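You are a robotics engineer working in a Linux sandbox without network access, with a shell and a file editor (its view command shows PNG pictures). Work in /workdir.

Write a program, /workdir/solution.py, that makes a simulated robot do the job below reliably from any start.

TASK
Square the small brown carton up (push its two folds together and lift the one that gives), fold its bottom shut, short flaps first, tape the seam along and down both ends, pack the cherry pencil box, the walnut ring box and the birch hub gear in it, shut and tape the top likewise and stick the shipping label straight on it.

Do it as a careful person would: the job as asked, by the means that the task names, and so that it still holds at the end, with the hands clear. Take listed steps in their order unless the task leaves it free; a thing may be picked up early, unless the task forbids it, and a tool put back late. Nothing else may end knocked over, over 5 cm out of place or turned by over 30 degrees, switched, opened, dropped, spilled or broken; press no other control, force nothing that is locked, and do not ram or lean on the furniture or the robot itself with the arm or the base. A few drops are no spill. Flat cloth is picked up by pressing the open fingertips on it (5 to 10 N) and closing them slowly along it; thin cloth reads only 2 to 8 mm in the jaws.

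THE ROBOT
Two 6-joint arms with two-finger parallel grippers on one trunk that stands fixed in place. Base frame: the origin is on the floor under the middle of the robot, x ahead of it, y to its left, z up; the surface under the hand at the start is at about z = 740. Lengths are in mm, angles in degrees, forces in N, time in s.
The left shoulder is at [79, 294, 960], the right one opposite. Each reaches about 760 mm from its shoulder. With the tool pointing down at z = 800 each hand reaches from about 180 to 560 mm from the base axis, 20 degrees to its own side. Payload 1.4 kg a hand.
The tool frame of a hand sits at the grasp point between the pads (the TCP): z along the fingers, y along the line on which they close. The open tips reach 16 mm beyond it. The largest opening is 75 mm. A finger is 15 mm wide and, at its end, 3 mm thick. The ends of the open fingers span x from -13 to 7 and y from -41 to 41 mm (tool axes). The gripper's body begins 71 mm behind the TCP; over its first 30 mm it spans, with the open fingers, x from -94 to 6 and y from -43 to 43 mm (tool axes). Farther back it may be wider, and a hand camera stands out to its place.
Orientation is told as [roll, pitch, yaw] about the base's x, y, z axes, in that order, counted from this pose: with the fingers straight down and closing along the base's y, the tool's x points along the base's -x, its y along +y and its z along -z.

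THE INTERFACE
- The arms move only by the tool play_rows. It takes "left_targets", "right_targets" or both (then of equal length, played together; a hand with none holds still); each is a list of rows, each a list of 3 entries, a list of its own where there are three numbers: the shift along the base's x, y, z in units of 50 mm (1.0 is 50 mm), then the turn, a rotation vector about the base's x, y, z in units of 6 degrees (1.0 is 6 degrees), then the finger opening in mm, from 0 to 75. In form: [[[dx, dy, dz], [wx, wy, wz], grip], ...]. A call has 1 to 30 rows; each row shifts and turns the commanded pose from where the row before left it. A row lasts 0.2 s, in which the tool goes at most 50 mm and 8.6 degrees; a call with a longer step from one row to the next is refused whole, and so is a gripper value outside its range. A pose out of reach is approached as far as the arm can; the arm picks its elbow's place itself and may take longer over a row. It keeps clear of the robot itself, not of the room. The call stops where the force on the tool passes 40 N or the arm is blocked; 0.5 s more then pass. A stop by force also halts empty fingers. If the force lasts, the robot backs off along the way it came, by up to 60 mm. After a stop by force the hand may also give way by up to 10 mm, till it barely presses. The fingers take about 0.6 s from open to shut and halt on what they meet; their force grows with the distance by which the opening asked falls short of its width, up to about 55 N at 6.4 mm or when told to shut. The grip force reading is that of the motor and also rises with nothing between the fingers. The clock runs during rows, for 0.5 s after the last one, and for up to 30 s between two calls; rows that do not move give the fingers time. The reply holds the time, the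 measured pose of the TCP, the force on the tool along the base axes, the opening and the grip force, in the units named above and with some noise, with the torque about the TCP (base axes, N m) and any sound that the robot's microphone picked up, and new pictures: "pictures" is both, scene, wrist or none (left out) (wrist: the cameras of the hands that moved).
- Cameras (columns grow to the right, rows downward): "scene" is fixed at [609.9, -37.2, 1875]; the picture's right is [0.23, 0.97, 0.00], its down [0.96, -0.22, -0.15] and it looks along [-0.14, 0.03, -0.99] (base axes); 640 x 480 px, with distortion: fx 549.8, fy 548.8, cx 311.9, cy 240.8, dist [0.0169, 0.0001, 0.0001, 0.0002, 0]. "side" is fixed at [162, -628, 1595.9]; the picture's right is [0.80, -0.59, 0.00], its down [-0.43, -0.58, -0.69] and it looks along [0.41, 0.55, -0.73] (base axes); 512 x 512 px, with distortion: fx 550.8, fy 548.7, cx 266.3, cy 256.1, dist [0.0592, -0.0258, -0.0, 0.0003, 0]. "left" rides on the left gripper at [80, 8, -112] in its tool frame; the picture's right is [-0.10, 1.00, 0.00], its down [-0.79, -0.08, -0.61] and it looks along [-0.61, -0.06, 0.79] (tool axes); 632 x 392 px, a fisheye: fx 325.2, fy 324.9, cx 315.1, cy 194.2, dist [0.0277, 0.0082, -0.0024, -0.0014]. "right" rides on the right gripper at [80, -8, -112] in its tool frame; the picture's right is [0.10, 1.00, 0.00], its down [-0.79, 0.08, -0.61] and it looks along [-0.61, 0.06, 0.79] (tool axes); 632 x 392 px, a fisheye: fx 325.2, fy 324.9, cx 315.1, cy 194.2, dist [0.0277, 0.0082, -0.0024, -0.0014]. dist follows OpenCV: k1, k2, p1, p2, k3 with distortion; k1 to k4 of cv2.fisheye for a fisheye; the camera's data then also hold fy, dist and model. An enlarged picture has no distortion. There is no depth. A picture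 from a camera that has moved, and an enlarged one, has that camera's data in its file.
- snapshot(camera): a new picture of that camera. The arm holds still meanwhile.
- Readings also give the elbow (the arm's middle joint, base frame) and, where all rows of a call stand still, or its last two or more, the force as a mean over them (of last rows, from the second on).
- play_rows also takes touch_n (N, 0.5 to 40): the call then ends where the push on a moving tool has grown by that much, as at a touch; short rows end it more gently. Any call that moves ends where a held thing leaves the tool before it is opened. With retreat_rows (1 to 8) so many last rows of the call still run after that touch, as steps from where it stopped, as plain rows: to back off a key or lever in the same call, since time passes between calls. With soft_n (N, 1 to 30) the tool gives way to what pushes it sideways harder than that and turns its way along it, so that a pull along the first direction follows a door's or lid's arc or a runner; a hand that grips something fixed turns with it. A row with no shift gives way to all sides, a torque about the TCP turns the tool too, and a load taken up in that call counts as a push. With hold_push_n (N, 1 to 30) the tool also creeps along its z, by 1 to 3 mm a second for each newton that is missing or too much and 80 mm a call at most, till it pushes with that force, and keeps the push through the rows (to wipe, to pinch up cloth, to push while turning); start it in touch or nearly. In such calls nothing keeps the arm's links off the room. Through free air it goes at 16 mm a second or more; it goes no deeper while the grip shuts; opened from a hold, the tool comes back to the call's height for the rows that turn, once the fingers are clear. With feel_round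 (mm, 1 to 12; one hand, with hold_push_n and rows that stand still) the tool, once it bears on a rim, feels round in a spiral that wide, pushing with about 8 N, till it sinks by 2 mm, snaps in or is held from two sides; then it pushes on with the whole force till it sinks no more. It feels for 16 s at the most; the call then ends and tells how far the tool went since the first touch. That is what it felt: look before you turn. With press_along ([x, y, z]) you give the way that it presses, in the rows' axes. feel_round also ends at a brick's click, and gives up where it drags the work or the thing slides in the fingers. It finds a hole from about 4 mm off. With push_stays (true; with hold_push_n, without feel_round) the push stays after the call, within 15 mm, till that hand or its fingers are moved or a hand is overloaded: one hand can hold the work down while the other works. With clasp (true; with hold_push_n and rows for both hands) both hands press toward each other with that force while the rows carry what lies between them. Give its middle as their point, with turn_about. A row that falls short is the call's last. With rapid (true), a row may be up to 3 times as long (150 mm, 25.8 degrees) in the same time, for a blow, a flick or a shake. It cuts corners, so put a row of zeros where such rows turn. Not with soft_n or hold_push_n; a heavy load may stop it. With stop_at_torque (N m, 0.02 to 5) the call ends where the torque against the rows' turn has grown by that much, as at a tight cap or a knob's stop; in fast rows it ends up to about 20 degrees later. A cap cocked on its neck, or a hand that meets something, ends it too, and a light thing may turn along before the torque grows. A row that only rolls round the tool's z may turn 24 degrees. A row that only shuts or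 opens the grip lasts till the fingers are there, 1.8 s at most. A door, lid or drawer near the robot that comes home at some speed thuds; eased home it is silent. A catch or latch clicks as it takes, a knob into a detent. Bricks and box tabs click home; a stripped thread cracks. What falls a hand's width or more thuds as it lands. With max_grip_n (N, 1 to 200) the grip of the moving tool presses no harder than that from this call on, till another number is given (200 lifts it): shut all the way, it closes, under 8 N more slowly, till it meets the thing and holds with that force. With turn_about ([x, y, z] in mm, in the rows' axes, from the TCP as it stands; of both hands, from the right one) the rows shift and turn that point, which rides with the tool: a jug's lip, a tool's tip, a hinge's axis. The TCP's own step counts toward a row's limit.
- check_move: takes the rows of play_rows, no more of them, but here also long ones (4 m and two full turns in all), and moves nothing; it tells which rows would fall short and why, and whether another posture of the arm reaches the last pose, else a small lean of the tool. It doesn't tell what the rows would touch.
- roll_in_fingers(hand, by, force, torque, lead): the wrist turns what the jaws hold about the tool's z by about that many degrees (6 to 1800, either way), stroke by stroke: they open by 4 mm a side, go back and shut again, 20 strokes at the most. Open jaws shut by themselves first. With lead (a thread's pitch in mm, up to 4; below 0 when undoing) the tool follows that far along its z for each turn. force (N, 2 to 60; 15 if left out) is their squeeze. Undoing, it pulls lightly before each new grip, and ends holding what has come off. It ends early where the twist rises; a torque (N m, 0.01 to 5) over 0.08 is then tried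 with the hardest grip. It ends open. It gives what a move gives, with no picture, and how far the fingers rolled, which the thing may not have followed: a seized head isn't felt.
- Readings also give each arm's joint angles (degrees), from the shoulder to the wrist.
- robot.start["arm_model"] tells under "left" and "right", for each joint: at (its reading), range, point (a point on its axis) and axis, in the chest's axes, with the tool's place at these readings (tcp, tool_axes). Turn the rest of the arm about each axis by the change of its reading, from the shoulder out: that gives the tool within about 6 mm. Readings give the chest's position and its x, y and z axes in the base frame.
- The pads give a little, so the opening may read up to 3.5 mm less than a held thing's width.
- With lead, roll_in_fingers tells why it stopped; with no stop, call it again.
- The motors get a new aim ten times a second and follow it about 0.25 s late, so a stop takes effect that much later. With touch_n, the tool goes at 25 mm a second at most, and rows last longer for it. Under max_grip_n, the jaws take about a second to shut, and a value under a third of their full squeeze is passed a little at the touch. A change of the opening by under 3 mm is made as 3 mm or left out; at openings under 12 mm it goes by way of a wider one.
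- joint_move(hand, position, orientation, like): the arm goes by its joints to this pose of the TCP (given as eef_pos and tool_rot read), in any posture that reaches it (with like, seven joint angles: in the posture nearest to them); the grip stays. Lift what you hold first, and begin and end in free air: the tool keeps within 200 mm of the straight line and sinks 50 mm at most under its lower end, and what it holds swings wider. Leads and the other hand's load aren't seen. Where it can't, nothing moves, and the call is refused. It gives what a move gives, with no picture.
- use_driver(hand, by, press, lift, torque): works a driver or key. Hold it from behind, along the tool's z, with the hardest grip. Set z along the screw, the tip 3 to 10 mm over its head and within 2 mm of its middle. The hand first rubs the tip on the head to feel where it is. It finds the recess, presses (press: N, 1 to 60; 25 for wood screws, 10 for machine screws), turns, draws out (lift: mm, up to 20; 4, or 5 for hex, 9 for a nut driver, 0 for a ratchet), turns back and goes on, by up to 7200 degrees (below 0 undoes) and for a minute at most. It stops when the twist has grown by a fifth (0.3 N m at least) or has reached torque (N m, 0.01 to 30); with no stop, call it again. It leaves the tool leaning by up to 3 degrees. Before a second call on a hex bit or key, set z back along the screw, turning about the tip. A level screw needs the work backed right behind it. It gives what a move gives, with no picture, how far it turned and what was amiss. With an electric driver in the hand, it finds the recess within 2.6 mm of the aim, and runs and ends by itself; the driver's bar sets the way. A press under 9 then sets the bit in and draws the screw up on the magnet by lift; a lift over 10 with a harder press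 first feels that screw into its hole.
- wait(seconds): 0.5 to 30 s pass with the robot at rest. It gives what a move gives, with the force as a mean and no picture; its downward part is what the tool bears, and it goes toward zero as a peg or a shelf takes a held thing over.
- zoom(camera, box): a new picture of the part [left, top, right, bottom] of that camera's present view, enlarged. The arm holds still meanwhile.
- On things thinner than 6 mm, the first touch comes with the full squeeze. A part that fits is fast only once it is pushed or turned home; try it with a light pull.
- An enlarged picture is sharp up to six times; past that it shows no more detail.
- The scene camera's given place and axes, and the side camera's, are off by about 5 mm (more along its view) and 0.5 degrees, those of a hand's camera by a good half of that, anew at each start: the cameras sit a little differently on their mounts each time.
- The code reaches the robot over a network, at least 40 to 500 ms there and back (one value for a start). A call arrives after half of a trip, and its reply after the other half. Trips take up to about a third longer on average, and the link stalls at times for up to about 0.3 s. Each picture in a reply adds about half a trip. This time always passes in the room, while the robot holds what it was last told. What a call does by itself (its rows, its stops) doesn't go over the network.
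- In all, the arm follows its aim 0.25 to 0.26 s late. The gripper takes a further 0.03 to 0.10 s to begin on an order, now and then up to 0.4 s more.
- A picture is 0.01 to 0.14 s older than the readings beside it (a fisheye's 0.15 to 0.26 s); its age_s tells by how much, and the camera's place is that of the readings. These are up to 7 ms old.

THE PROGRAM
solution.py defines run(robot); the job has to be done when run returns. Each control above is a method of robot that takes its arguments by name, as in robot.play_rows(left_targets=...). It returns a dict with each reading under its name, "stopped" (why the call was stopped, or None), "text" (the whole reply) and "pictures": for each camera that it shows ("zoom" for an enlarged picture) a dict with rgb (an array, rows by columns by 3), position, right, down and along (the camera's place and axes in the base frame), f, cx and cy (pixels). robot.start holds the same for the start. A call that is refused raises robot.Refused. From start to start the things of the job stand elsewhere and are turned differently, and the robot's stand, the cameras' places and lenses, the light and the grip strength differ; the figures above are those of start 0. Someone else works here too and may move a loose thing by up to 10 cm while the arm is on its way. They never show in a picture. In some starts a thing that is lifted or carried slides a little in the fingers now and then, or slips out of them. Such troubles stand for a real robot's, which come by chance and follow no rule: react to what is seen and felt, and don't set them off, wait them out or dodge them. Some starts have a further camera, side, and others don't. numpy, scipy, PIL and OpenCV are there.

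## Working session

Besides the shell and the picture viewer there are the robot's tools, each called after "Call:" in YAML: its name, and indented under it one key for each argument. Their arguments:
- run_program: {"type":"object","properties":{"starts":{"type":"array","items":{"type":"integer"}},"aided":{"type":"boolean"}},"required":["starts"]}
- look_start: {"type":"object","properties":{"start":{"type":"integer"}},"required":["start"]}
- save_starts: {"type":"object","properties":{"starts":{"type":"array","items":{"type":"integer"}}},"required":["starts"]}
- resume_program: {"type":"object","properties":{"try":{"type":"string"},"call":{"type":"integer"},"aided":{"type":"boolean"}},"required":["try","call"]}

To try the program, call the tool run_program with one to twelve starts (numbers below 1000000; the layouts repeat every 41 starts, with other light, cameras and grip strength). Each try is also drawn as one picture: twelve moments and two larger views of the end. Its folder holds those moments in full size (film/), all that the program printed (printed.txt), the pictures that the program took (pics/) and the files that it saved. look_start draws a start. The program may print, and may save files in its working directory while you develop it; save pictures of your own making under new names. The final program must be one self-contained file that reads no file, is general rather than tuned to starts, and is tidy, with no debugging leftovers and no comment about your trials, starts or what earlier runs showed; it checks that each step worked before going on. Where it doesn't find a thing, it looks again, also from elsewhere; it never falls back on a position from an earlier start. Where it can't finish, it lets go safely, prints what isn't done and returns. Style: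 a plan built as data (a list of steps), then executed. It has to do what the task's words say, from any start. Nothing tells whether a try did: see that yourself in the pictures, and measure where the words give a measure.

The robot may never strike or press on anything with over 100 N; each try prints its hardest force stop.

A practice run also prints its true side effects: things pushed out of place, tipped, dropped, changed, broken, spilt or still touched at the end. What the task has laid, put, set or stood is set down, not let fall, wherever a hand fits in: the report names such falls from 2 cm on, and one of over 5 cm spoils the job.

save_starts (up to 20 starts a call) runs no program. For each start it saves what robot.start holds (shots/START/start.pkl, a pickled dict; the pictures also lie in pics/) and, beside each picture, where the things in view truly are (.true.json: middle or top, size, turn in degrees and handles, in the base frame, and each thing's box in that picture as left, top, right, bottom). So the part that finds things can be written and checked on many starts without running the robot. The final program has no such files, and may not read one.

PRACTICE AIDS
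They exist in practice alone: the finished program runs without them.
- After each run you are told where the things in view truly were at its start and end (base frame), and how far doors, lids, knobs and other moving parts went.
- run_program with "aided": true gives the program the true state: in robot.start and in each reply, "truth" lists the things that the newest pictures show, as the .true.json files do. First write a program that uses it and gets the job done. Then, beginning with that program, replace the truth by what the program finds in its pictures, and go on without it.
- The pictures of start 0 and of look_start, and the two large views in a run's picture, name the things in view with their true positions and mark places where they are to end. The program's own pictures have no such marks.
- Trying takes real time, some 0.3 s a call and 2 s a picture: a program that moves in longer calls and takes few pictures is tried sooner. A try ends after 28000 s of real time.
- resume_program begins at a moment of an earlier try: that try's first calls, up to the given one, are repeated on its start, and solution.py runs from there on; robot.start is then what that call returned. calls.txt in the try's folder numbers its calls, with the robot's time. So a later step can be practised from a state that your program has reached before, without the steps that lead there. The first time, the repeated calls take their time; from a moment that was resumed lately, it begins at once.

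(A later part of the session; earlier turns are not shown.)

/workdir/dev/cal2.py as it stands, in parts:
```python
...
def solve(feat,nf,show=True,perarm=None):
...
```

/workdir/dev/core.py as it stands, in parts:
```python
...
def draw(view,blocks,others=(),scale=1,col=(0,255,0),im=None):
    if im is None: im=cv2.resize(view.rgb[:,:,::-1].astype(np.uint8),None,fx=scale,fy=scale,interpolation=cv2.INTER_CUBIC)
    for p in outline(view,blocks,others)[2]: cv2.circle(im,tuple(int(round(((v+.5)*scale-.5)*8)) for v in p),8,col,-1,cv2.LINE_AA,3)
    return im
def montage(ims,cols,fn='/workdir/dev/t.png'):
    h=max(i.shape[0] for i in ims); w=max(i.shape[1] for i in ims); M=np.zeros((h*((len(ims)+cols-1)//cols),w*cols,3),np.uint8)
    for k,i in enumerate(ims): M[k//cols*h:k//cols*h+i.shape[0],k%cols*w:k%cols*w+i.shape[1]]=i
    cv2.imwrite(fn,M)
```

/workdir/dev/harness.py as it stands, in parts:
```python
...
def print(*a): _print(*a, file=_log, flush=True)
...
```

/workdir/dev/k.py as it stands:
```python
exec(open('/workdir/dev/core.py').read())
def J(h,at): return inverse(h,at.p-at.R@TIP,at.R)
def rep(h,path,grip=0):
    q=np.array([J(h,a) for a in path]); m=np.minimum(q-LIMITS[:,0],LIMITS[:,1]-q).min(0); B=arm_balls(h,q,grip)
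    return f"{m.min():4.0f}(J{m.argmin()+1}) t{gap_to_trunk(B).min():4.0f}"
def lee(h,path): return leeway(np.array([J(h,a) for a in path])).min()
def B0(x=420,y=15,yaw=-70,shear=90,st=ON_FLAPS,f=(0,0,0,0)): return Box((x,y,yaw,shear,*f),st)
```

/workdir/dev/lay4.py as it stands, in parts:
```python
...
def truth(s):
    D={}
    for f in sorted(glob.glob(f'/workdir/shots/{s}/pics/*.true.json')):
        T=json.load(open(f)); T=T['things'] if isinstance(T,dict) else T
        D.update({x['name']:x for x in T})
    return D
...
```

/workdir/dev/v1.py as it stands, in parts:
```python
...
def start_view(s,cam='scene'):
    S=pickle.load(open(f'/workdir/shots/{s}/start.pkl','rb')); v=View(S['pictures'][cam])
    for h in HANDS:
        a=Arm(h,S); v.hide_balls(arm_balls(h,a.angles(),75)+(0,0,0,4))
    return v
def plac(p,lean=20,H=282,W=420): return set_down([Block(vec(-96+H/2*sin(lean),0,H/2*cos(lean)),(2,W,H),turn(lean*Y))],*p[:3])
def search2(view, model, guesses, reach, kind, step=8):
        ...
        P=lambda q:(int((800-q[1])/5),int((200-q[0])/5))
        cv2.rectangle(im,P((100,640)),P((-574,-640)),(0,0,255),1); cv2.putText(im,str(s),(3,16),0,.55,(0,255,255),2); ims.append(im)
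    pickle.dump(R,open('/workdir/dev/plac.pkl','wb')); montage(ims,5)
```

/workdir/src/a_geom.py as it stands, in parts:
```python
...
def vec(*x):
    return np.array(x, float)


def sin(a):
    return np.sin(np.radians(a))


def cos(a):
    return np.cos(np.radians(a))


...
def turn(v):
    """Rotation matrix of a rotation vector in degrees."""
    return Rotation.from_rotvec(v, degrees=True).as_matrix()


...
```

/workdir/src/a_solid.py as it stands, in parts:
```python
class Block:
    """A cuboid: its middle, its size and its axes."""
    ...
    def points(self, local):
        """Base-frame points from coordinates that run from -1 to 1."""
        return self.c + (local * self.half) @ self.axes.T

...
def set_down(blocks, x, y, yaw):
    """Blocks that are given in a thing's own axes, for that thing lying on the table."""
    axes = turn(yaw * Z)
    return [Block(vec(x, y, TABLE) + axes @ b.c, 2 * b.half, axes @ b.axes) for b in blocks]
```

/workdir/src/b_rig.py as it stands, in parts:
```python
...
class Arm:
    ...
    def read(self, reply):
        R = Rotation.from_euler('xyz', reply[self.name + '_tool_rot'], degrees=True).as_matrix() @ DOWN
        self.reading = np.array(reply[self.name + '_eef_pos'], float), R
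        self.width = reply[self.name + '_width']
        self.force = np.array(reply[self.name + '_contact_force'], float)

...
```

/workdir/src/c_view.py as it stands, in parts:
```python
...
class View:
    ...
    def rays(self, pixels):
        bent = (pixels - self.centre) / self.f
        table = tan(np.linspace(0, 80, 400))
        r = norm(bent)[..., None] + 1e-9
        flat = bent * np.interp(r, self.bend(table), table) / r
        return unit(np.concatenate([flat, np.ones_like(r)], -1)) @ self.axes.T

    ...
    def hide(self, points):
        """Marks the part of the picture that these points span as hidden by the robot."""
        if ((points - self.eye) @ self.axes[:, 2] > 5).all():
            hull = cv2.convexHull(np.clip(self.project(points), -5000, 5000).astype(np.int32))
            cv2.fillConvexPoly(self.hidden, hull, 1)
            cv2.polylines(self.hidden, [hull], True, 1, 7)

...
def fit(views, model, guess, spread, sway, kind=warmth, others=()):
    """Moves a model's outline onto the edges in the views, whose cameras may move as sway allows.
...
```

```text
truly, at the start (base frame, mm): small brown carton middle [366.0, -151.0, 742.0], turned -107.0 degrees; cherry pencil box middle [346.0, 322.0, 757.0], turned -127.0 degrees; small brown carton inside top [323.0, -139.0, 818.0], turned -107.0 degrees; walnut ring box middle [285.0, 51.0, 760.0], turned 59.0 degrees; birch hub gear middle [540.0, -79.0, 754.0], turned 153.0 degrees; shipping label middle [538.0, -456.0, 815.0], turned -122.0 degrees; small brown carton back wall middle [323.0, -295.0, 751.0], turned to 178.0 degrees (shut 90.0, open 0.0); small brown carton left wall middle [376.0, -118.0, 748.0], turned to 2.0 degrees (shut 90.0, open 0.0); small brown carton back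 bottom flap middle [238.0, -270.0, 751.0], turned to 0.0 degrees (shut 90.0, open 0.0); small brown carton front bottom flap middle [281.0, -126.0, 742.0], turned to 0.0 degrees (shut 90.0, open 0.0); small brown carton right wall middle [313.0, -329.0, 744.0], turned to 2.0 degrees (shut 90.0, open 0.0); small brown carton left bottom flap middle [295.0, -93.0, 748.0], turned to 0.0 degrees (shut 90.0, open 0.0); small brown carton back top flap middle [408.0, -320.0, 751.0], turned to 0.0 degrees (shut 90.0, open 0.0); small brown carton front top flap middle [451.0, -177.0, 742.0], turned to 0.0 degrees (shut 90.0, open 0.0); small brown carton right bottom flap middle [232.0, -304.0, 744.0], turned to -0.0 degrees (shut 90.0, open 0.0); small brown carton left top flap middle [457.0, -142.0, 748.0], turned to 0.0 degrees (shut 90.0, open 0.0)
truly, at the end (base frame, mm): small brown carton middle [366.0, -151.0, 742.0], turned -107.0 degrees; cherry pencil box middle [346.0, 322.0, 757.0], turned -127.0 degrees; small brown carton inside top [323.0, -139.0, 818.0], turned -107.0 degrees; walnut ring box middle [285.0, 51.0, 760.0], turned 59.0 degrees; birch hub gear middle [540.0, -79.0, 754.0], turned 153.0 degrees; shipping label middle [538.0, -456.0, 815.0], turned -122.0 degrees; small brown carton back wall middle [323.0, -295.0, 751.0], turned to 178.0 degrees (shut 90.0, open 0.0); small brown carton right wall middle [313.0, -329.0, 744.0], turned to 2.0 degrees (shut 90.0, open 0.0); small brown carton back top flap middle [408.0, -320.0, 751.0], turned to 0.0 degrees (shut 90.0, open 0.0); small brown carton right top flap middle [395.0, -353.0, 744.0], turned to -0.0 degrees (shut 90.0, open 0.0); small brown carton back bottom flap middle [238.0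, -270.0, 751.0], turned to 0.0 degrees (shut 90.0, open 0.0); small brown carton right bottom flap middle [232.0, -304.0, 744.0], turned to -0.0 degrees (shut 90.0, open 0.0); red tape gun middle [342.0, -525.0, 769.0], turned -4.0 degrees; small brown carton front top flap middle [451.0, -177.0, 742.0], turned to 0.0 degrees (shut 90.0, open 0.0); label feeder middle [560.0, -469.0, 777.0], turned -122.0 degrees; small brown carton front bottom flap middle [281.0, -126.0, 742.0], turned to 0.0 degrees (shut 90.0, open 0.0)
truly, parts that move: small brown carton back wall turns from 90 (shut) to 0 (open) degrees: 178 at the start, 178 to 178 on the way, 178 at the end; small brown carton left wall turns from 90 (shut) to 0 (open) degrees: 2 at the start, 2 to 2 on the way, 2 at the end; small brown carton back bottom flap turns from 90 (shut) to 0 (open) degrees: 0 at the start, 0 to 0 on the way, 0 at the end; small brown carton front bottom flap turns from 90 (shut) to 0 (open) degrees: 0 at the start, 0 to 0 on the way, 0 at the end; small brown carton right wall turns from 90 (shut) to 0 (open) degrees: 2 at the start, 2 to 2 on the way, 2 at the end; small brown carton left bottom flap turns from 90 (shut) to 0 (open) degrees: 0 at the start, 0 to 0 on the way, 0 at the end; small brown carton back top flap turns from 90 (shut) to 0 (open) degrees: 0 at the start, 0 to 0 on the way, 0 at the end; small brown carton front top flap turns from 90 (shut) to 0 (open) degrees: 0 at the start, 0 to 0 on the way, 0 at the end
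```

```bash
cd /workdir
cat > dev/sv.py <<'EOF'
exec(open('/workdir/dev/lay4.py').read().split("if __name__")[0])
import time
SS=[13,2,3,7,12,15,16,19,35,9]
def mk(d):
    v=object.__new__(View); v.__dict__.update(d); v.rgb=v.rgb.astype(np.float32); v.images={}; return v
def load(s):
    D=pickle.load(open(f'/workdir/runs/079_start{s}/survey.pkl','rb')); return {k:mk(d) for k,d in D['views'].items()},{**truth(s),**D['truth']}
EOF
python3 - <<'EOF'
exec(open('/workdir/dev/sv.py').read())
ims=[]
for s in SS[:6]:
    V,T=load(s)
    for k in ('scene','left','right','w0','w2'):
        im=V[k].rgb[:,:,::-1].astype(np.uint8).copy(); im[V[k].hidden>0]//=2; ims.append(cv2.resize(im,(390,int(390*im.shape[0]/im.shape[1])),interpolation=cv2.INTER_AREA))
montage(ims,5)
EOF
```

```text
(no output)
```

View /workdir/dev/t.png

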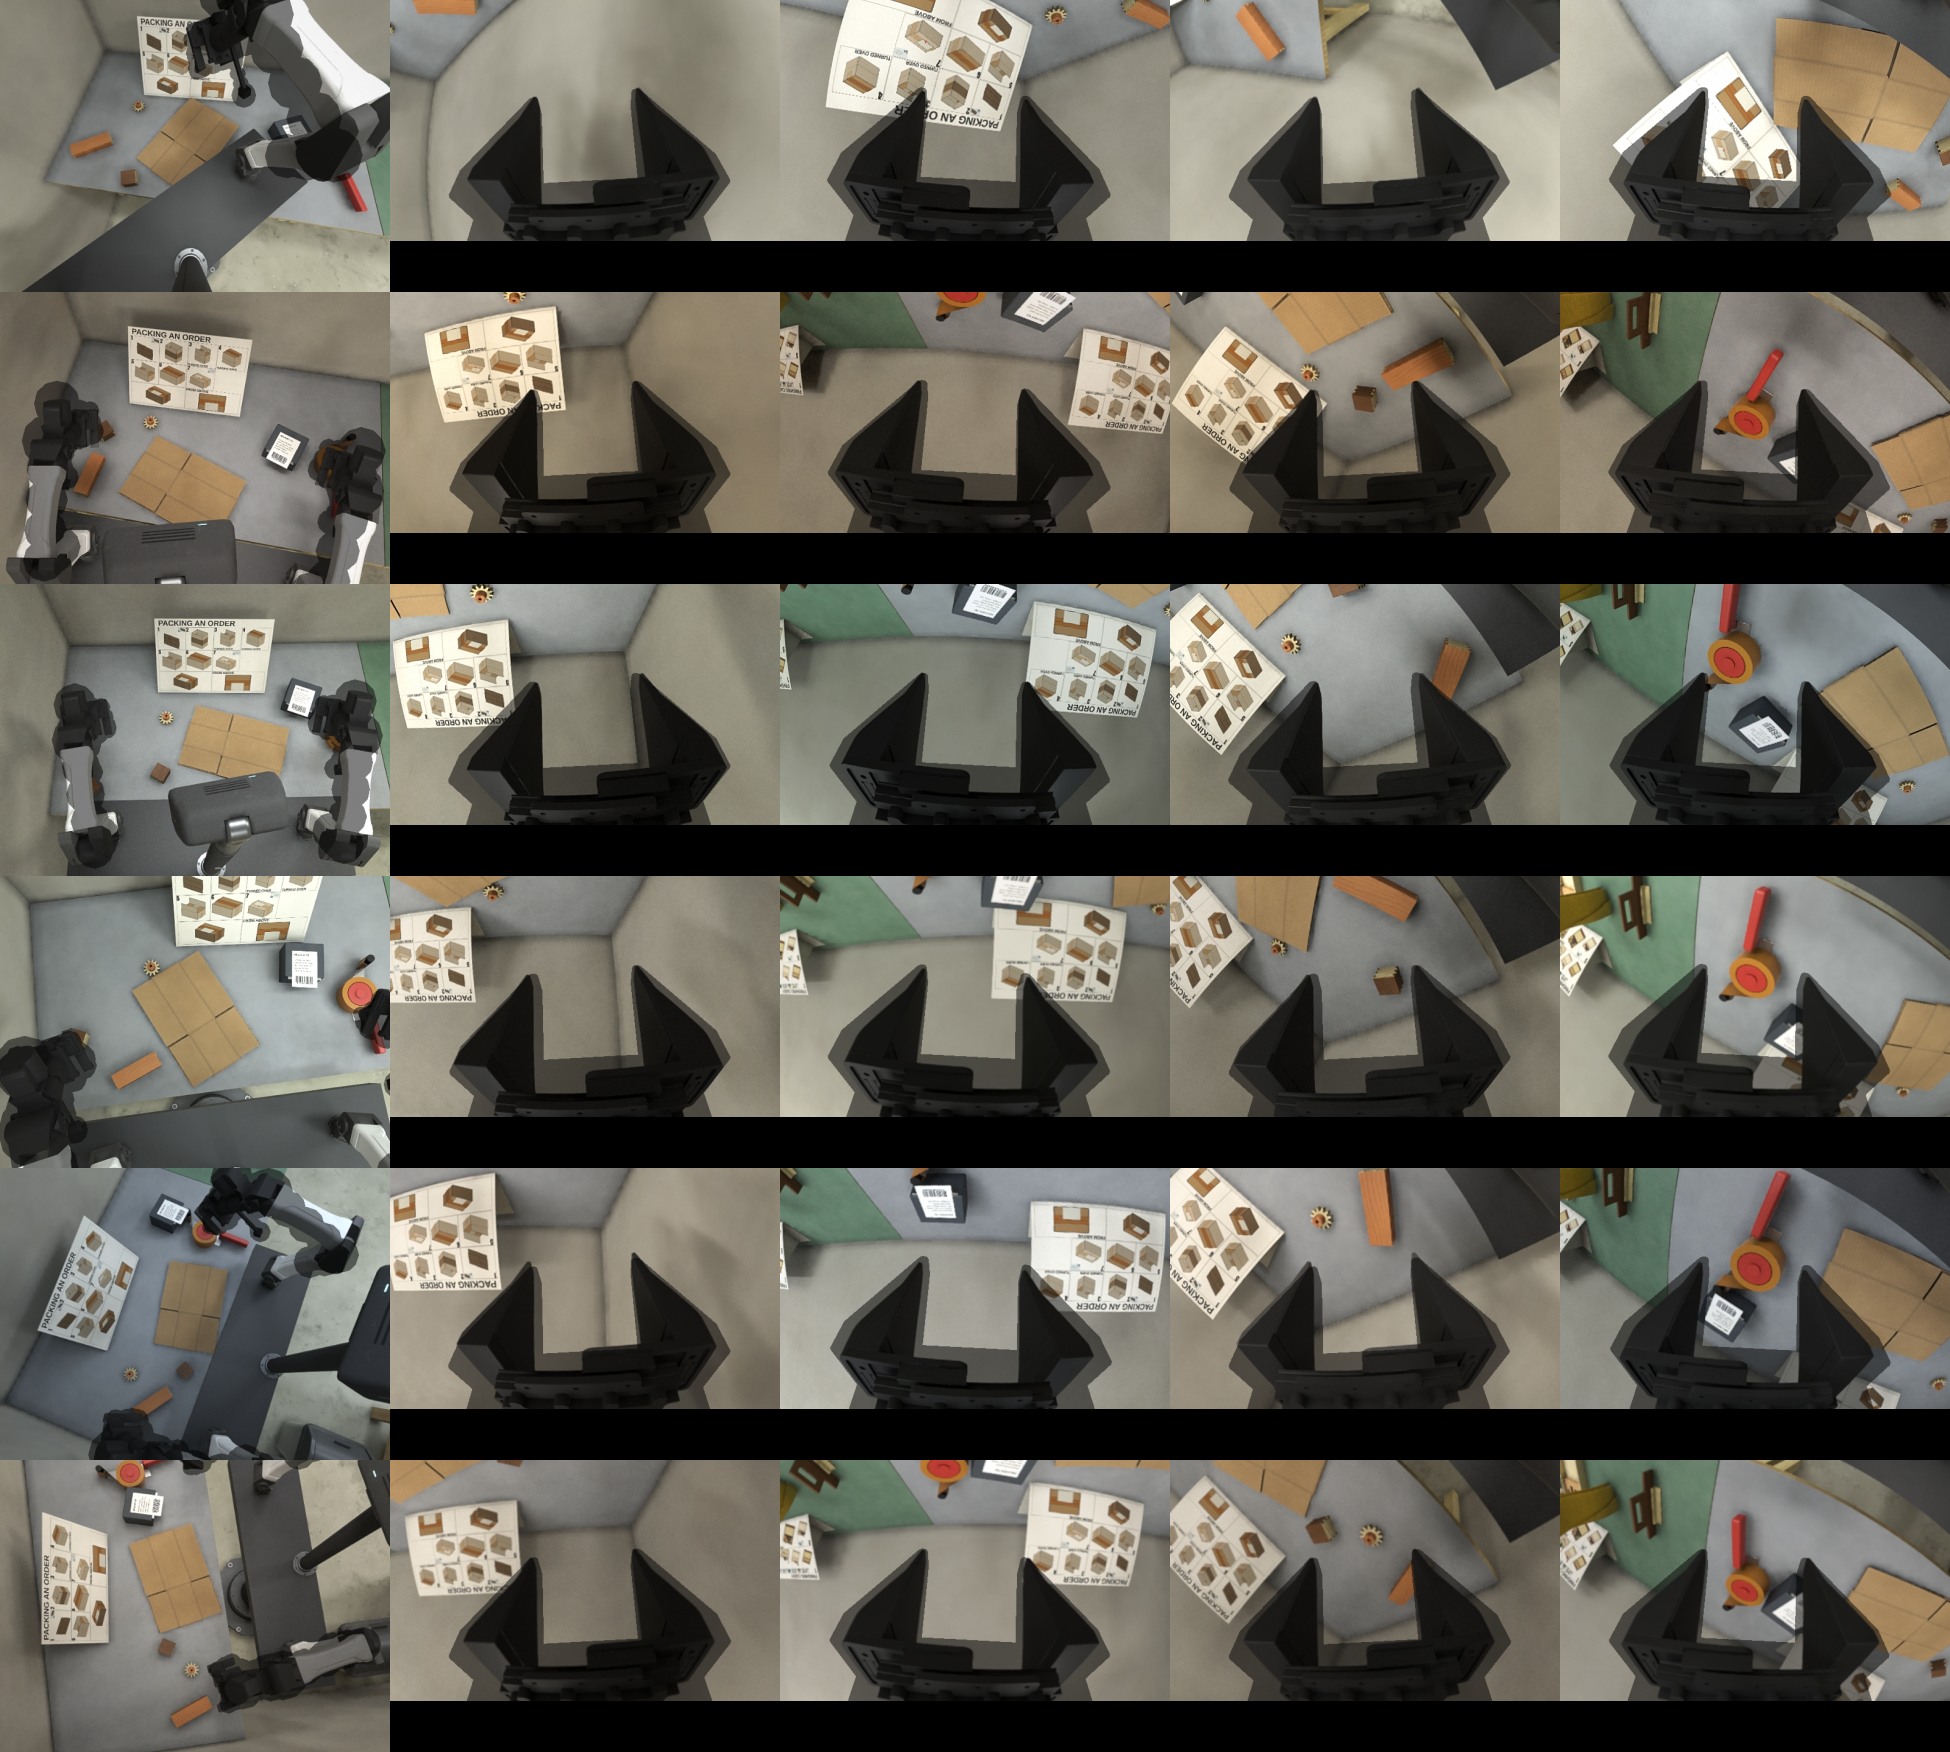

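```bash
cd /workdir; cat > dev/v2.py <<'EOF'
exec(open('/workdir/dev/sv.py').read())
exec(open('/workdir/dev/v1.py').read().split("if __name__")[0].split('import time')[1])
def plac5(p): return set_down([Block(vec(-96+p[4]/2*sin(p[3]),0,p[4]/2*cos(p[3])),(1,p[5],p[4]),turn(p[3]*Y))],*p[:3])
for s in SS:
    V,T=load(s); vs=[V[k] for k in ('scene','left','right','w1','w3')]
    m=lambda p: plac(p,20,282)
    G=[search2(v,m,[vec(700,-100,a) for a in range(-48,25,6)],360,lightness,step=15) for v in vs[:1]]
    g=G[0][0]
    sway=np.kron(np.eye(len(vs)),np.diag([4,4,4,1,1,1.])); sway[:6,:6]=np.diag([3,3,5,.3,.3,.3])
    sp=vec(20,20,4,6,15,3); g=np.r_[g,20,282,420]
    for it in range(2):
        z,cov,cnt=fit(vs,plac5,g,sp,sway,kind=lightness); g=g+z[:6]*sp
    print(s,G[0][0],round(G[0][1],2),g,cnt.tolist(),[(x['centre'],x['yaw']) for k,x in T.items() if 'leaflet' in k and 'carton' in k])
EOF
python3 dev/v2.py
```

```text
Traceback (most recent call last):
  File "/workdir/dev/v2.py", line 2, in <module>
    exec(open('/workdir/dev/v1.py').read().split("if __name__")[0].split('import time')[1])
         ~~~~~~~~~~~~~~~~~~~~~~~~~~~~~~~~~~~~~~~~~~~~~~~~~~~~~~~~~~~~~~~~~~~~~~~~~~~~~~^^^
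IndexError: list index out of range
```

```bash
cd /workdir; sed -i "2s/.*/exec(open('\/workdir\/dev\/v1.py').read().split('import time')[1].split('if __name__')[0])/" dev/v2.py; python3 dev/v2.py
```

```text
13 [ 565. -460.  -42.] 0.54 [ 568.2 -452.   -40.5   27.4  307.9  427.6] [[53, 53], [0, 0], [81, 81], [0, 0], [54, 54]] [([551.0, -445.0, 873.0], -131.0)]
2 [775. 125.   6.] 0.69 [723.8 117.6   2.6  32.4 298.  420.1] [[92, 92], [95, 95], [68, 65], [92, 92], [17, 15]] []
3 [775. -40.   0.] 0.62 [715.2 -34.4  -1.7  30.1 303.7 424.3] [[88, 88], [88, 88], [90, 90], [65, 65], [38, 38]] []
7 [ 760. -145.   -6.] 0.6 [ 744.9 -141.9   -5.3   30.2  297.8  418.5] [[63, 63], [59, 59], [95, 82], [47, 47], [63, 51]] [([754.0, -143.0, 873.0], -95.0)]
12 [745. -25.   6.] 0.69 [692.7 -31.5   6.   29.  305.2 425.6] [[82, 82], [81, 81], [88, 85], [61, 61], [22, 22]] []
15 [850. -55.  -6.] 0.73 [854.9 -33.8  -6.2  27.3 241.8 420.2] [[82, 51], [68, 32], [70, 38], [63, 42], [23, 14]] []
16 [715. -10.   0.] 0.61 [701.5  -1.7  -1.5  29.5 302.4 422.1] [[84, 84], [86, 86], [98, 96], [65, 65], [28, 28]] [([695.0, 1.0, 873.0], -92.0)]
19 [760. -10.   6.] 0.64 [720.7 -15.4   6.5  27.6 310.3 426.2] [[92, 92], [86, 86], [87, 31], [66, 66], [23, 4]] []
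35 [910. -85.   6.] 0.63 [853.7 -82.9   1.5  30.1 300.9 421.4] [[101, 98], [78, 78], [78, 78], [64, 64], [45, 45]] []
9 [ 715. -100.    0.] 0.56 [706.4 -98.5  -3.2  30.2 300.9 422.3] [[83, 83], [70, 70], [98, 93], [55, 55], [56, 46]] []
```

```bash
cd /workdir; sed -i 's/def plac(p,lean=20,H=282,W=420)/def plac(p,lean=30,H=300,W=421)/; s/cv2.rectangle(im,P((100,640)),P((-574,-640)),(0,0,255),1)/[cv2.line(im,P((-650,g)),P((-620,g)),(0,0,255),1) for g in range(-900,800,100)]; [cv2.line(im,P((g,800)),P((g,760)),(0,0,255),1) for g in range(-600,200,100)]; cv2.rectangle(im,P((100,500)),P((-540,-640)),(0,0,255),1); b=(vec(60,300,0)-(p[0],p[1],0))@A; cv2.circle(im,P(b),4,(0,255,255),-1)/' dev/v1.py; python3 dev/v1.py
```

```text
0 [763.6  37.4  -3.2] 0.88 [106 106] 1.0 | 1 [695.8  60.4  -7.8] 0.75 [63 63] 0.6
2 [719.5 118.2   2.1] 0.78 [91 91] 0.9 | 3 [717.7 -32.5  -1.5] 0.71 [61 61] 0.8
4 [801.5 -85.3  -2.6] 0.81 [100  82] 0.9 | 5 [785.5 -63.3  -3.5] 0.88 [92 48] 0.9
6 [870.3 -32.3  -2.9] 0.65 [62 62] 1.0 | 7 [ 761.3 -144.9   -5.6] 0.78 [63 63] 0.8
8 [850.4 137.6   5.3] 0.82 [87 85] 1.1 | 9 [ 714.1 -104.9   -3.4] 0.81 [78 68] 1.0
10 [854.5  24.6  -4.8] 0.82 [87 87] 1.1 | 11 [772.2  -5.   -3.8] 0.84 [99 93] 1.1
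12 [692.2 -27.1   6. ] 0.84 [76 76] 0.7 | 13 [ 614.3 -410.1  -41.9] 0.42 [39 14] 0.7
14 [ 800.2 -182.9   -2.7] 0.8 [106 106] 1.0 | 15 [792.9 -43.   -6.2] 0.83 [90 90] 0.8
16 [713.6  -2.   -2.2] 0.77 [72 61] 0.7 | 17 [734.  -29.8   0.7] 0.76 [76 76] 0.9
18 [836.1 108.4   3.3] 0.69 [67 67] 1.1 | 19 [703.7 -16.6   5.4] 0.82 [78 76] 0.8
20 [720.7 -47.6  -0.5] 0.86 [88 88] 0.9 | 21 [766.8 -43.5  -0.4] 0.87 [92 91] 1.0
22 [815.1  -2.6  -0.3] 0.72 [65 65] 1.0 | 23 [667.5  41.9   3.2] 0.78 [81 81] 0.6
24 [751.4  18.9  -2. ] 0.9 [92 92] 0.8 | 25 [645.2  69.4   1.3] 0.78 [73 73] 0.8
26 [819.4 -19.9  -1.5] 0.8 [86 86] 1.0 | 27 [ 856.9 -128.1    5.4] 0.91 [84 80] 0.8
28 [ 702.  -147.3   -3.9] 0.88 [84 84] 0.8 | 29 [720.3 -48.7  -0.3] 0.67 [68 59] 0.8
30 [819.1 -21.8  14.3] 0.69 [80 63] 1.1 | 31 [757.5  30.6  -3.5] 0.85 [86 79] 0.8
32 [707.2 -38.    5.1] 0.91 [98 97] 1.0 | 33 [ 654.9 -131.6   -1.4] 0.68 [92 90] 0.9
34 [748.2 125.7  -7.2] 0.83 [102 102] 1.0 | 35 [857.1 -89.9   1.6] 0.85 [101  99] 1.3
36 [777.6 -68.9   9. ] 0.81 [90 90] 1.0 | 37 [859.3  32.3  -4.1] 0.91 [96 84] 1.0
38 [712.  -60.2   1.2] 0.73 [87 87] 0.8 | 39 [853.6 -37.8   1.2] 0.74 [82 82] 1.1
```

View /workdir/dev/t.png

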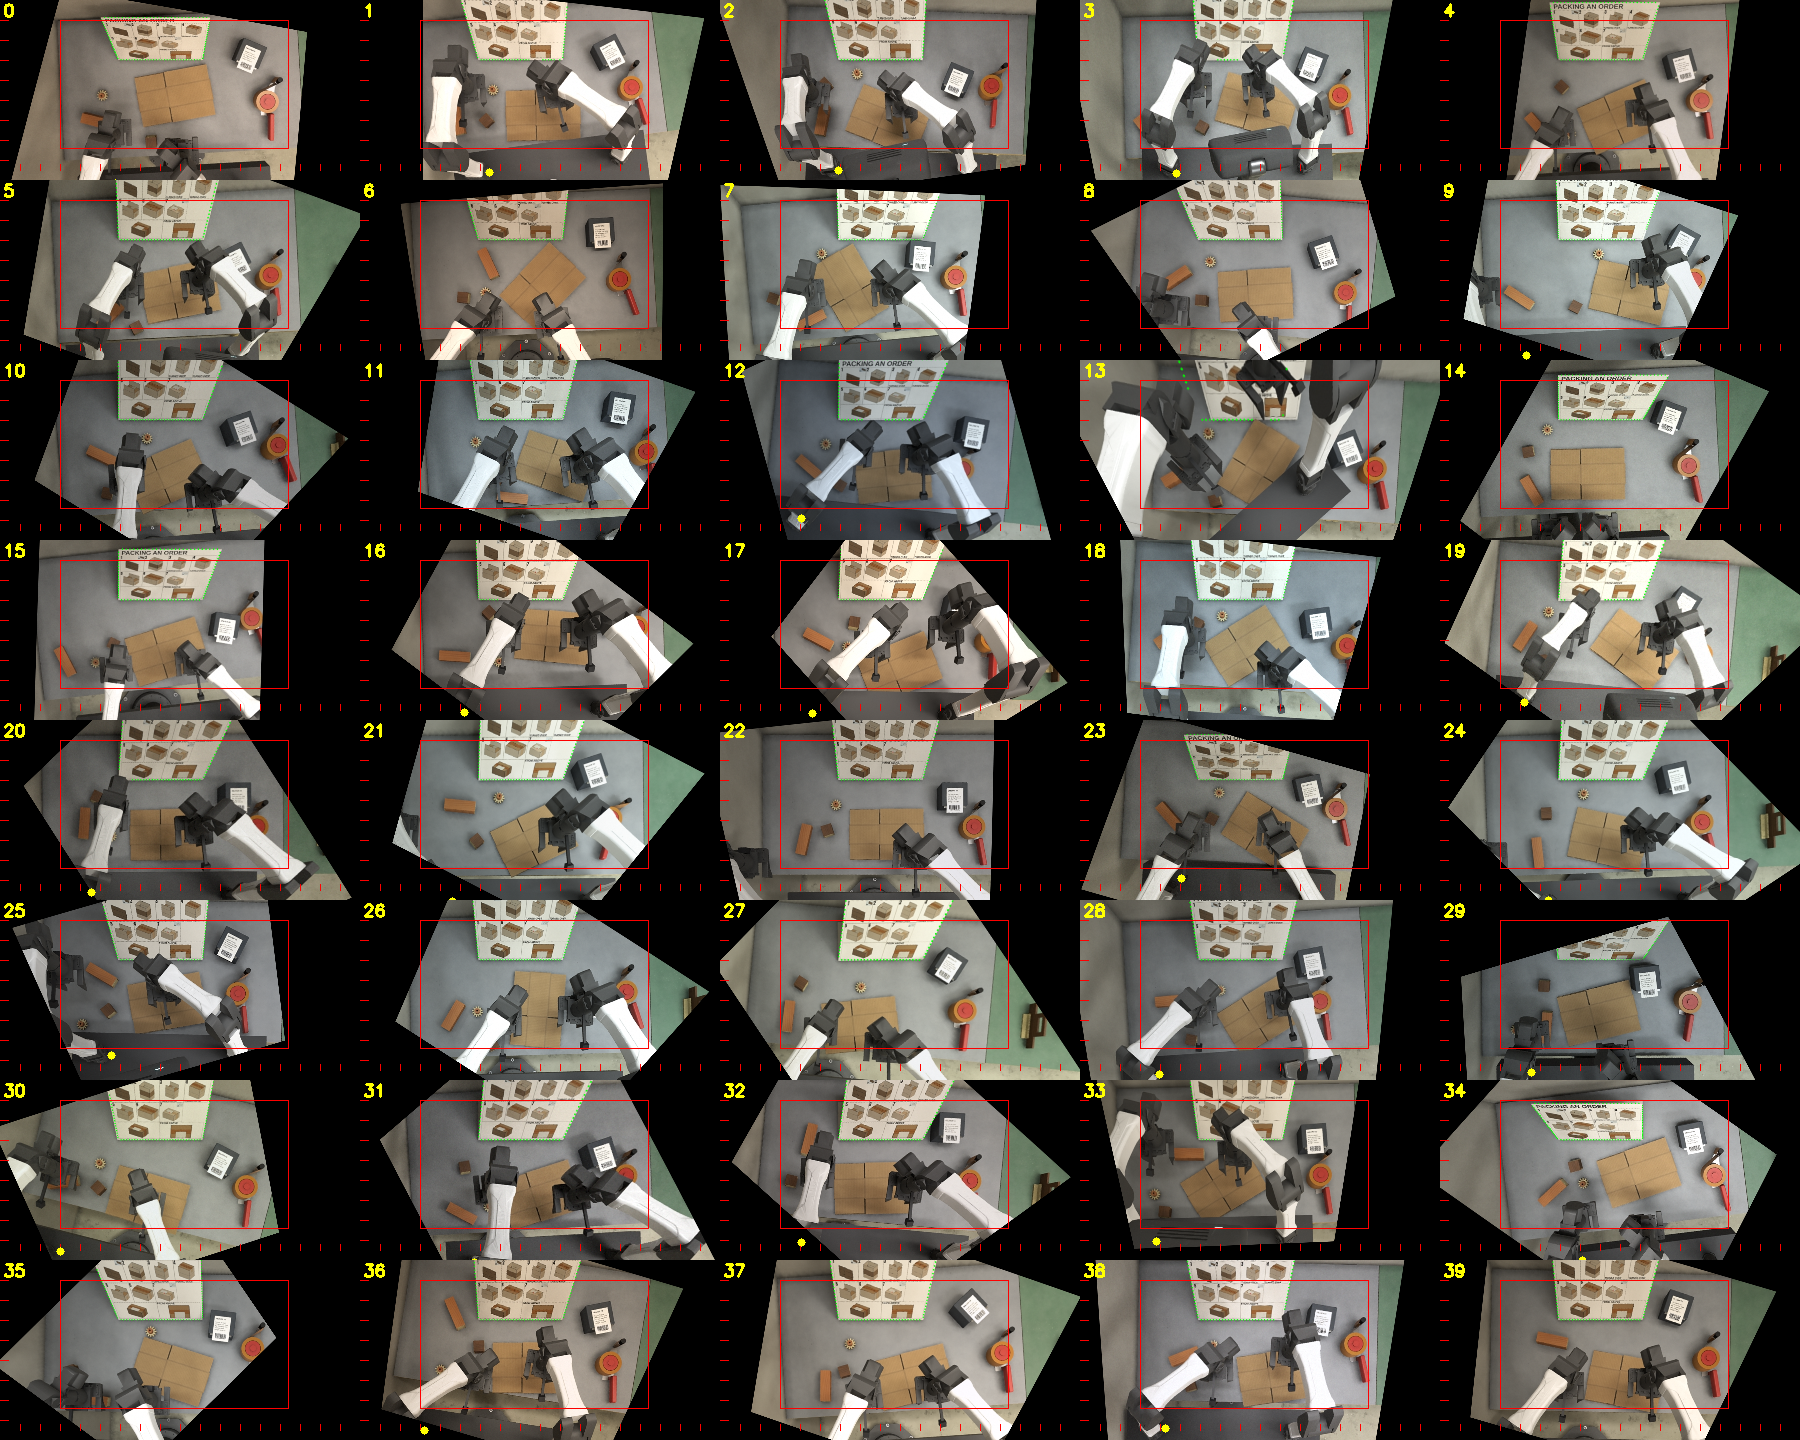

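```bash
cd /workdir; cat > dev/v3.py <<'EOF'
exec(open('/workdir/dev/sv.py').read())
exec(open('/workdir/dev/v1.py').read().split('import time')[1].split('if __name__')[0])
def coolness(rgb):
    rgb = cv2.GaussianBlur(rgb, (0, 0), 1.0)
    return (rgb[..., 2] - rgb[..., 1]) / (rgb.sum(-1) + 25) / 0.04
def tab(p): return set_down([Block((0,0,0),(p[3],p[4],.2))],*p[:3])
ims=[]
for s in SS:
    V,T=load(s); vs=[V[k] for k in ('scene','left','right','w0','w1','w2','w3')]; t=time.time()
    for v in vs: v.hide(Block((41,0,820),(244,880,60)).points(np.array(list(itertools.product((-1,1),repeat=3)))))
    g=search2(vs[0],plac,[vec(700,-100,a) for a in range(-48,25,6)],380,lightness,step=15)[0]
    c=g+np.r_[turn(g[2]*Z)[:2,:2]@(-220,0),0]
    g2,sc=search2(vs[0],tab,[np.r_[c+(0,0,a),700,1240] for a in range(-16,17,2)],200,coolness,step=12)
    sway=np.kron(np.eye(len(vs)),np.diag([4,4,4,1,1,1.])); sway[:6,:6]=np.diag([3,3,5,.3,.3,.3])
    sp=vec(20,20,3,30,30); p=g2
    for it in range(2):
        z,cov,cnt=fit(vs,tab,p,sp,sway,kind=coolness,others=plac(g)); p=p+z[:5]*sp
    print(s,g,g2,round(sc,2),p,cnt.sum(0),round(time.time()-t,1))
    ims.append(draw(vs[0],tab(p))[::1,::1])
montage([cv2.resize(i,None,fx=.6,fy=.6,interpolation=cv2.INTER_AREA) for i in ims],5)
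for s in (2,3,5,19,12,15): 
    v=start_view(s); print(s,v.eye)
EOF
python3 dev/v3.py
```

```text
13 [ 580. -460.  -42.] [ 320.5 -396.8  -46.   700.  1240. ] 0.37 [ 316.8 -405.8  -45.6  713.9 1214.2] [265 178] 1.4
2 [715. 110.   0.] [ 519.   14.    0.  700. 1240.] 0.39 [ 521.8  -21.9    0.1  674.8 1185.5] [243 139] 1.5
3 [715. -25.   0.] [ 495.  -37.    0.  700. 1240.] 0.39 [ 490.5  -50.7   -0.3  680.2 1200.1] [208 172] 1.5
7 [ 760. -145.   -6.] [ 553.2  -74.     0.   700.  1240. ] 0.55 [ 535.4  -54.1   -0.3  692.3 1189.9] [229 197] 1.2
12 [685. -25.   6.] [ 502.2 -120.     0.   700.  1240. ] 0.32 [ 515.4 -105.2   -0.4  694.1 1204.2] [206 155] 1.3
15 [790. -40.  -6.] [ 607.2  -17.     0.   700.  1240. ] 0.45 [ 583.3   -3.     0.4  698.7 1199.1] [222 165] 1.3
16 [715.   5.   0.] [ 483. -163.    4.  700. 1240.] 0.32 [ 494.2 -124.3    1.   682.4 1225.2] [172 121] 1.1
19 [700. -25.   6.] [ 493.2 -120.     0.   700.  1240. ] 0.33 [ 494.7 -101.8   -0.2  675.1 1199.9] [207 184] 1.4
35 [850. -85.   0.] [ 642. -133.    0.  700. 1240.] 0.44 [ 643.5 -103.3    0.3  699.  1196.7] [219 207] 1.4
9 [ 715. -100.    0.] [ 471.  -76.   -4.  700. 1240.] 0.36 [ 496.4 -103.7   -0.   682.  1198.2] [189 176] 1.3
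2 [ -93.1  -35.8 2063.6]
3 [-142.8   69.7 2138.6]
5 [ -25.4  143.7 2043.9]
19 [ -60.4  243.3 2108.4]
12 [ 219.5  149.  1867.7]
15 [ 410.6  215.1 2181.8]
```

View /workdir/dev/t.png

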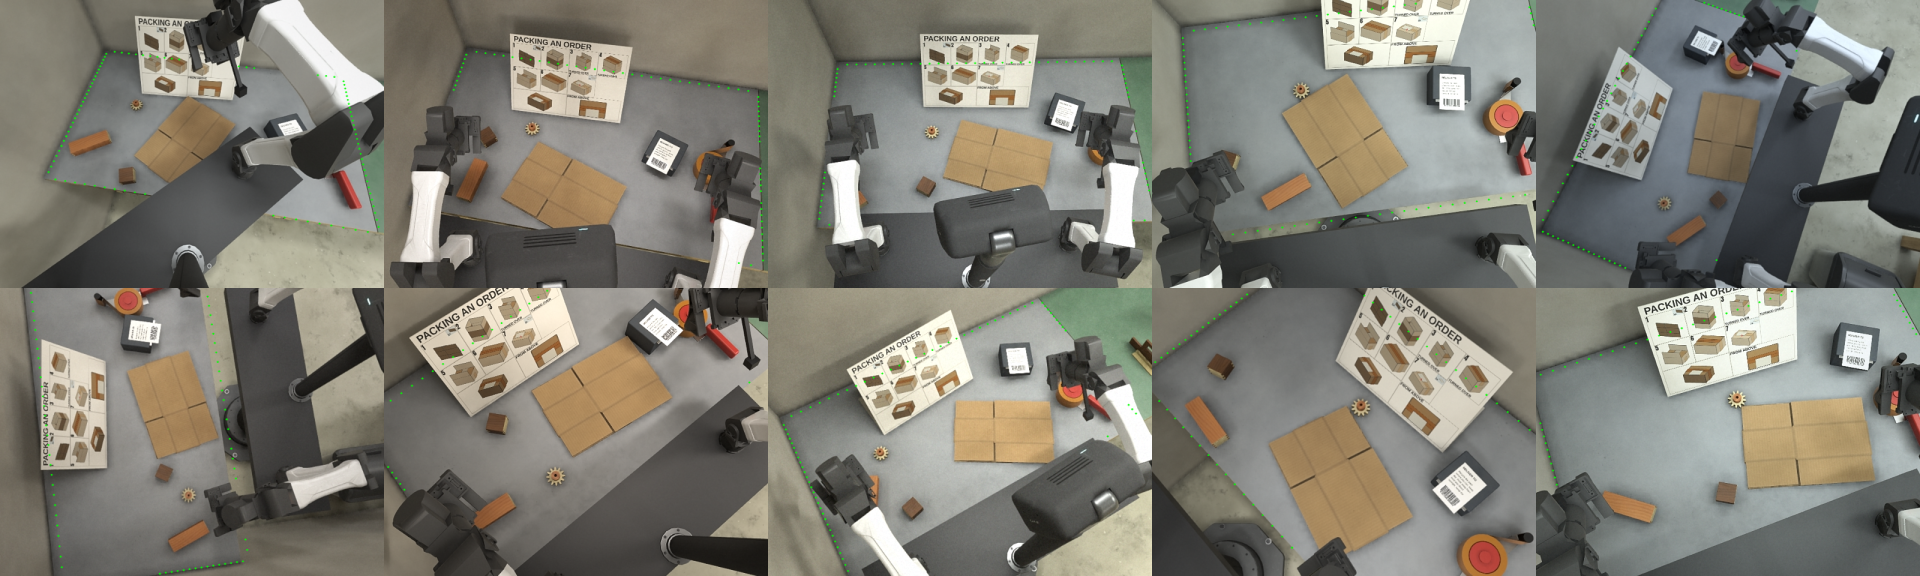

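```bash
cd /workdir; cp -r src src_bak1; cat dev/win.py | head -50; python3 - <<'EOF'
exec(open('/workdir/dev/sv.py').read())
def tri(L):
    A=np.zeros((3,3)); b=np.zeros(3)
    for s,px in L:
        v=load(s)[0]['scene']; d=v.rays(vec(*px)); M=np.eye(3)-np.outer(d,d); A+=M; b+=M@v.eye
    return np.linalg.solve(A,b)
c=tri([(3,(378,372)),(19,(520,340)),(2,(280,432))]); print(c)
ims=[]
for s in (2,3,19,12):
    v=load(s)[0]['scene']; v.hidden[:]=0; ims.append(draw(v,[Block(c,(130,240,110)),Block((41,0,820),(244,880,60))]))
montage([cv2.resize(i,None,fx=.6,fy=.6,interpolation=cv2.INTER_AREA) for i in ims],4)
EOF
```

```text
# feasibility of step functions for a given carton place; no routing
exec(open('/workdir/dev/k.py').read())
import traceback
START=pickle.load(open('/workdir/shots/22/start.pkl','rb'))
class FR: start=START; Refused=RuntimeError
def forearm_gap(a,b): return np.minimum(gap_between(a[...,:33,:],b[...,33:,:]),gap_between(a[...,30:,:],b))
class WRig(Rig):
    def __init__(s): Rig.__init__(s,FR); s.log={}; s.n=0; s.tag=''
    def rest(s): pass
    def settle(s,*a,**k): pass
    show=seen=dlook=keep=lambda *a,**k: None
    def travel(s,hand,to,blocks=(),spin=8):
        a=s.arms[hand]; s.play({hand:[to.after(a.goal) if isinstance(to,At) else a.at(to)]},solo=True)
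    def play(s,paths,pictures='none',solo=False,**kw):
        B={}; r=s.log.setdefault(s.tag,dict(lee=(99,''),trunk=999,fore=999,hands=999))
        for h in HANDS:
            a=s.arms[h]; path=paths.get(h,[a.goal]); q=np.array([a.joints(at) for at in path]); B[h]=arm_balls(h,q,path[-1].grip)
            if h in paths:
                m=np.minimum(q-LIMITS[:,0],LIMITS[:,1]-q).min(0); r['lee']=min(r['lee'],(round(m.min()),f'{h[0]}{m.argmin()+1}')); r['trunk']=min(r['trunk'],round(gap_to_trunk(B[h]).min()))
                a.q,a.grip,a.push=q[-1],path[-1].grip,path[-1].push; a.give=0*a.give; a.reading=forward(h,a.q)[:2]; a.width=max(a.grip,2.6)
        if not solo:
            r['fore']=min(r['fore'],round(forearm_gap(B[LEFT],B[RIGHT]).min())); g=gap_between(B[LEFT],B[RIGHT]).min()
            if s.right.cargo is not None: g=min(g,gap_between(placed(s.right.cargo,*forward(RIGHT,np.array([s.right.joints(at) for at in paths.get(RIGHT,[s.right.goal])]))[:2]),B[LEFT]).min())
            r['hands']=min(r['hands'],round(g))
        return {'stopped':None,'text':''}
class WJob(Job):
    def find_box(s,*a,**k): return s.box
    study_box=find_box
    def find(s,t,*a,**k): return s.places[t]
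    see=where=lambda *a: None
check_hold=lambda *a:None
def trial(box,steps):
    global print
    j=WJob(WRig()); j.park(*HANDS); j.rig.log={}; j.box=box; j.spot=box.numbers[:2]; j.places[GUN]=vec(425,-510,46); P=print; print=lambda *a:None
    try:
        for nm,f in steps: j.rig.tag=nm; f(j)
    finally: print=P
    return j.rig.log
def line(log): return ' | '.join(f"{k} {v['lee'][0]:3d}{v['lee'][1]} t{min(v['trunk'],99):2d} f{min(v['fore'],99):2d} h{min(v['hands'],99):2d}" for k,v in log.items() if k)
def gun(j): take_gun(j)
CH=[('cR',lambda j:crease_short_flap(j,RIGHT)),('cL',lambda j:crease_short_flap(j,LEFT)),('sh',fold_short_flaps),('lo',fold_long_flaps),('ho',hold_long_flaps),('',gun),('ta',lambda j:(tape_right_end(j),tape_left_end(j)))]
[ -19.6    4.4 1532.4]
```

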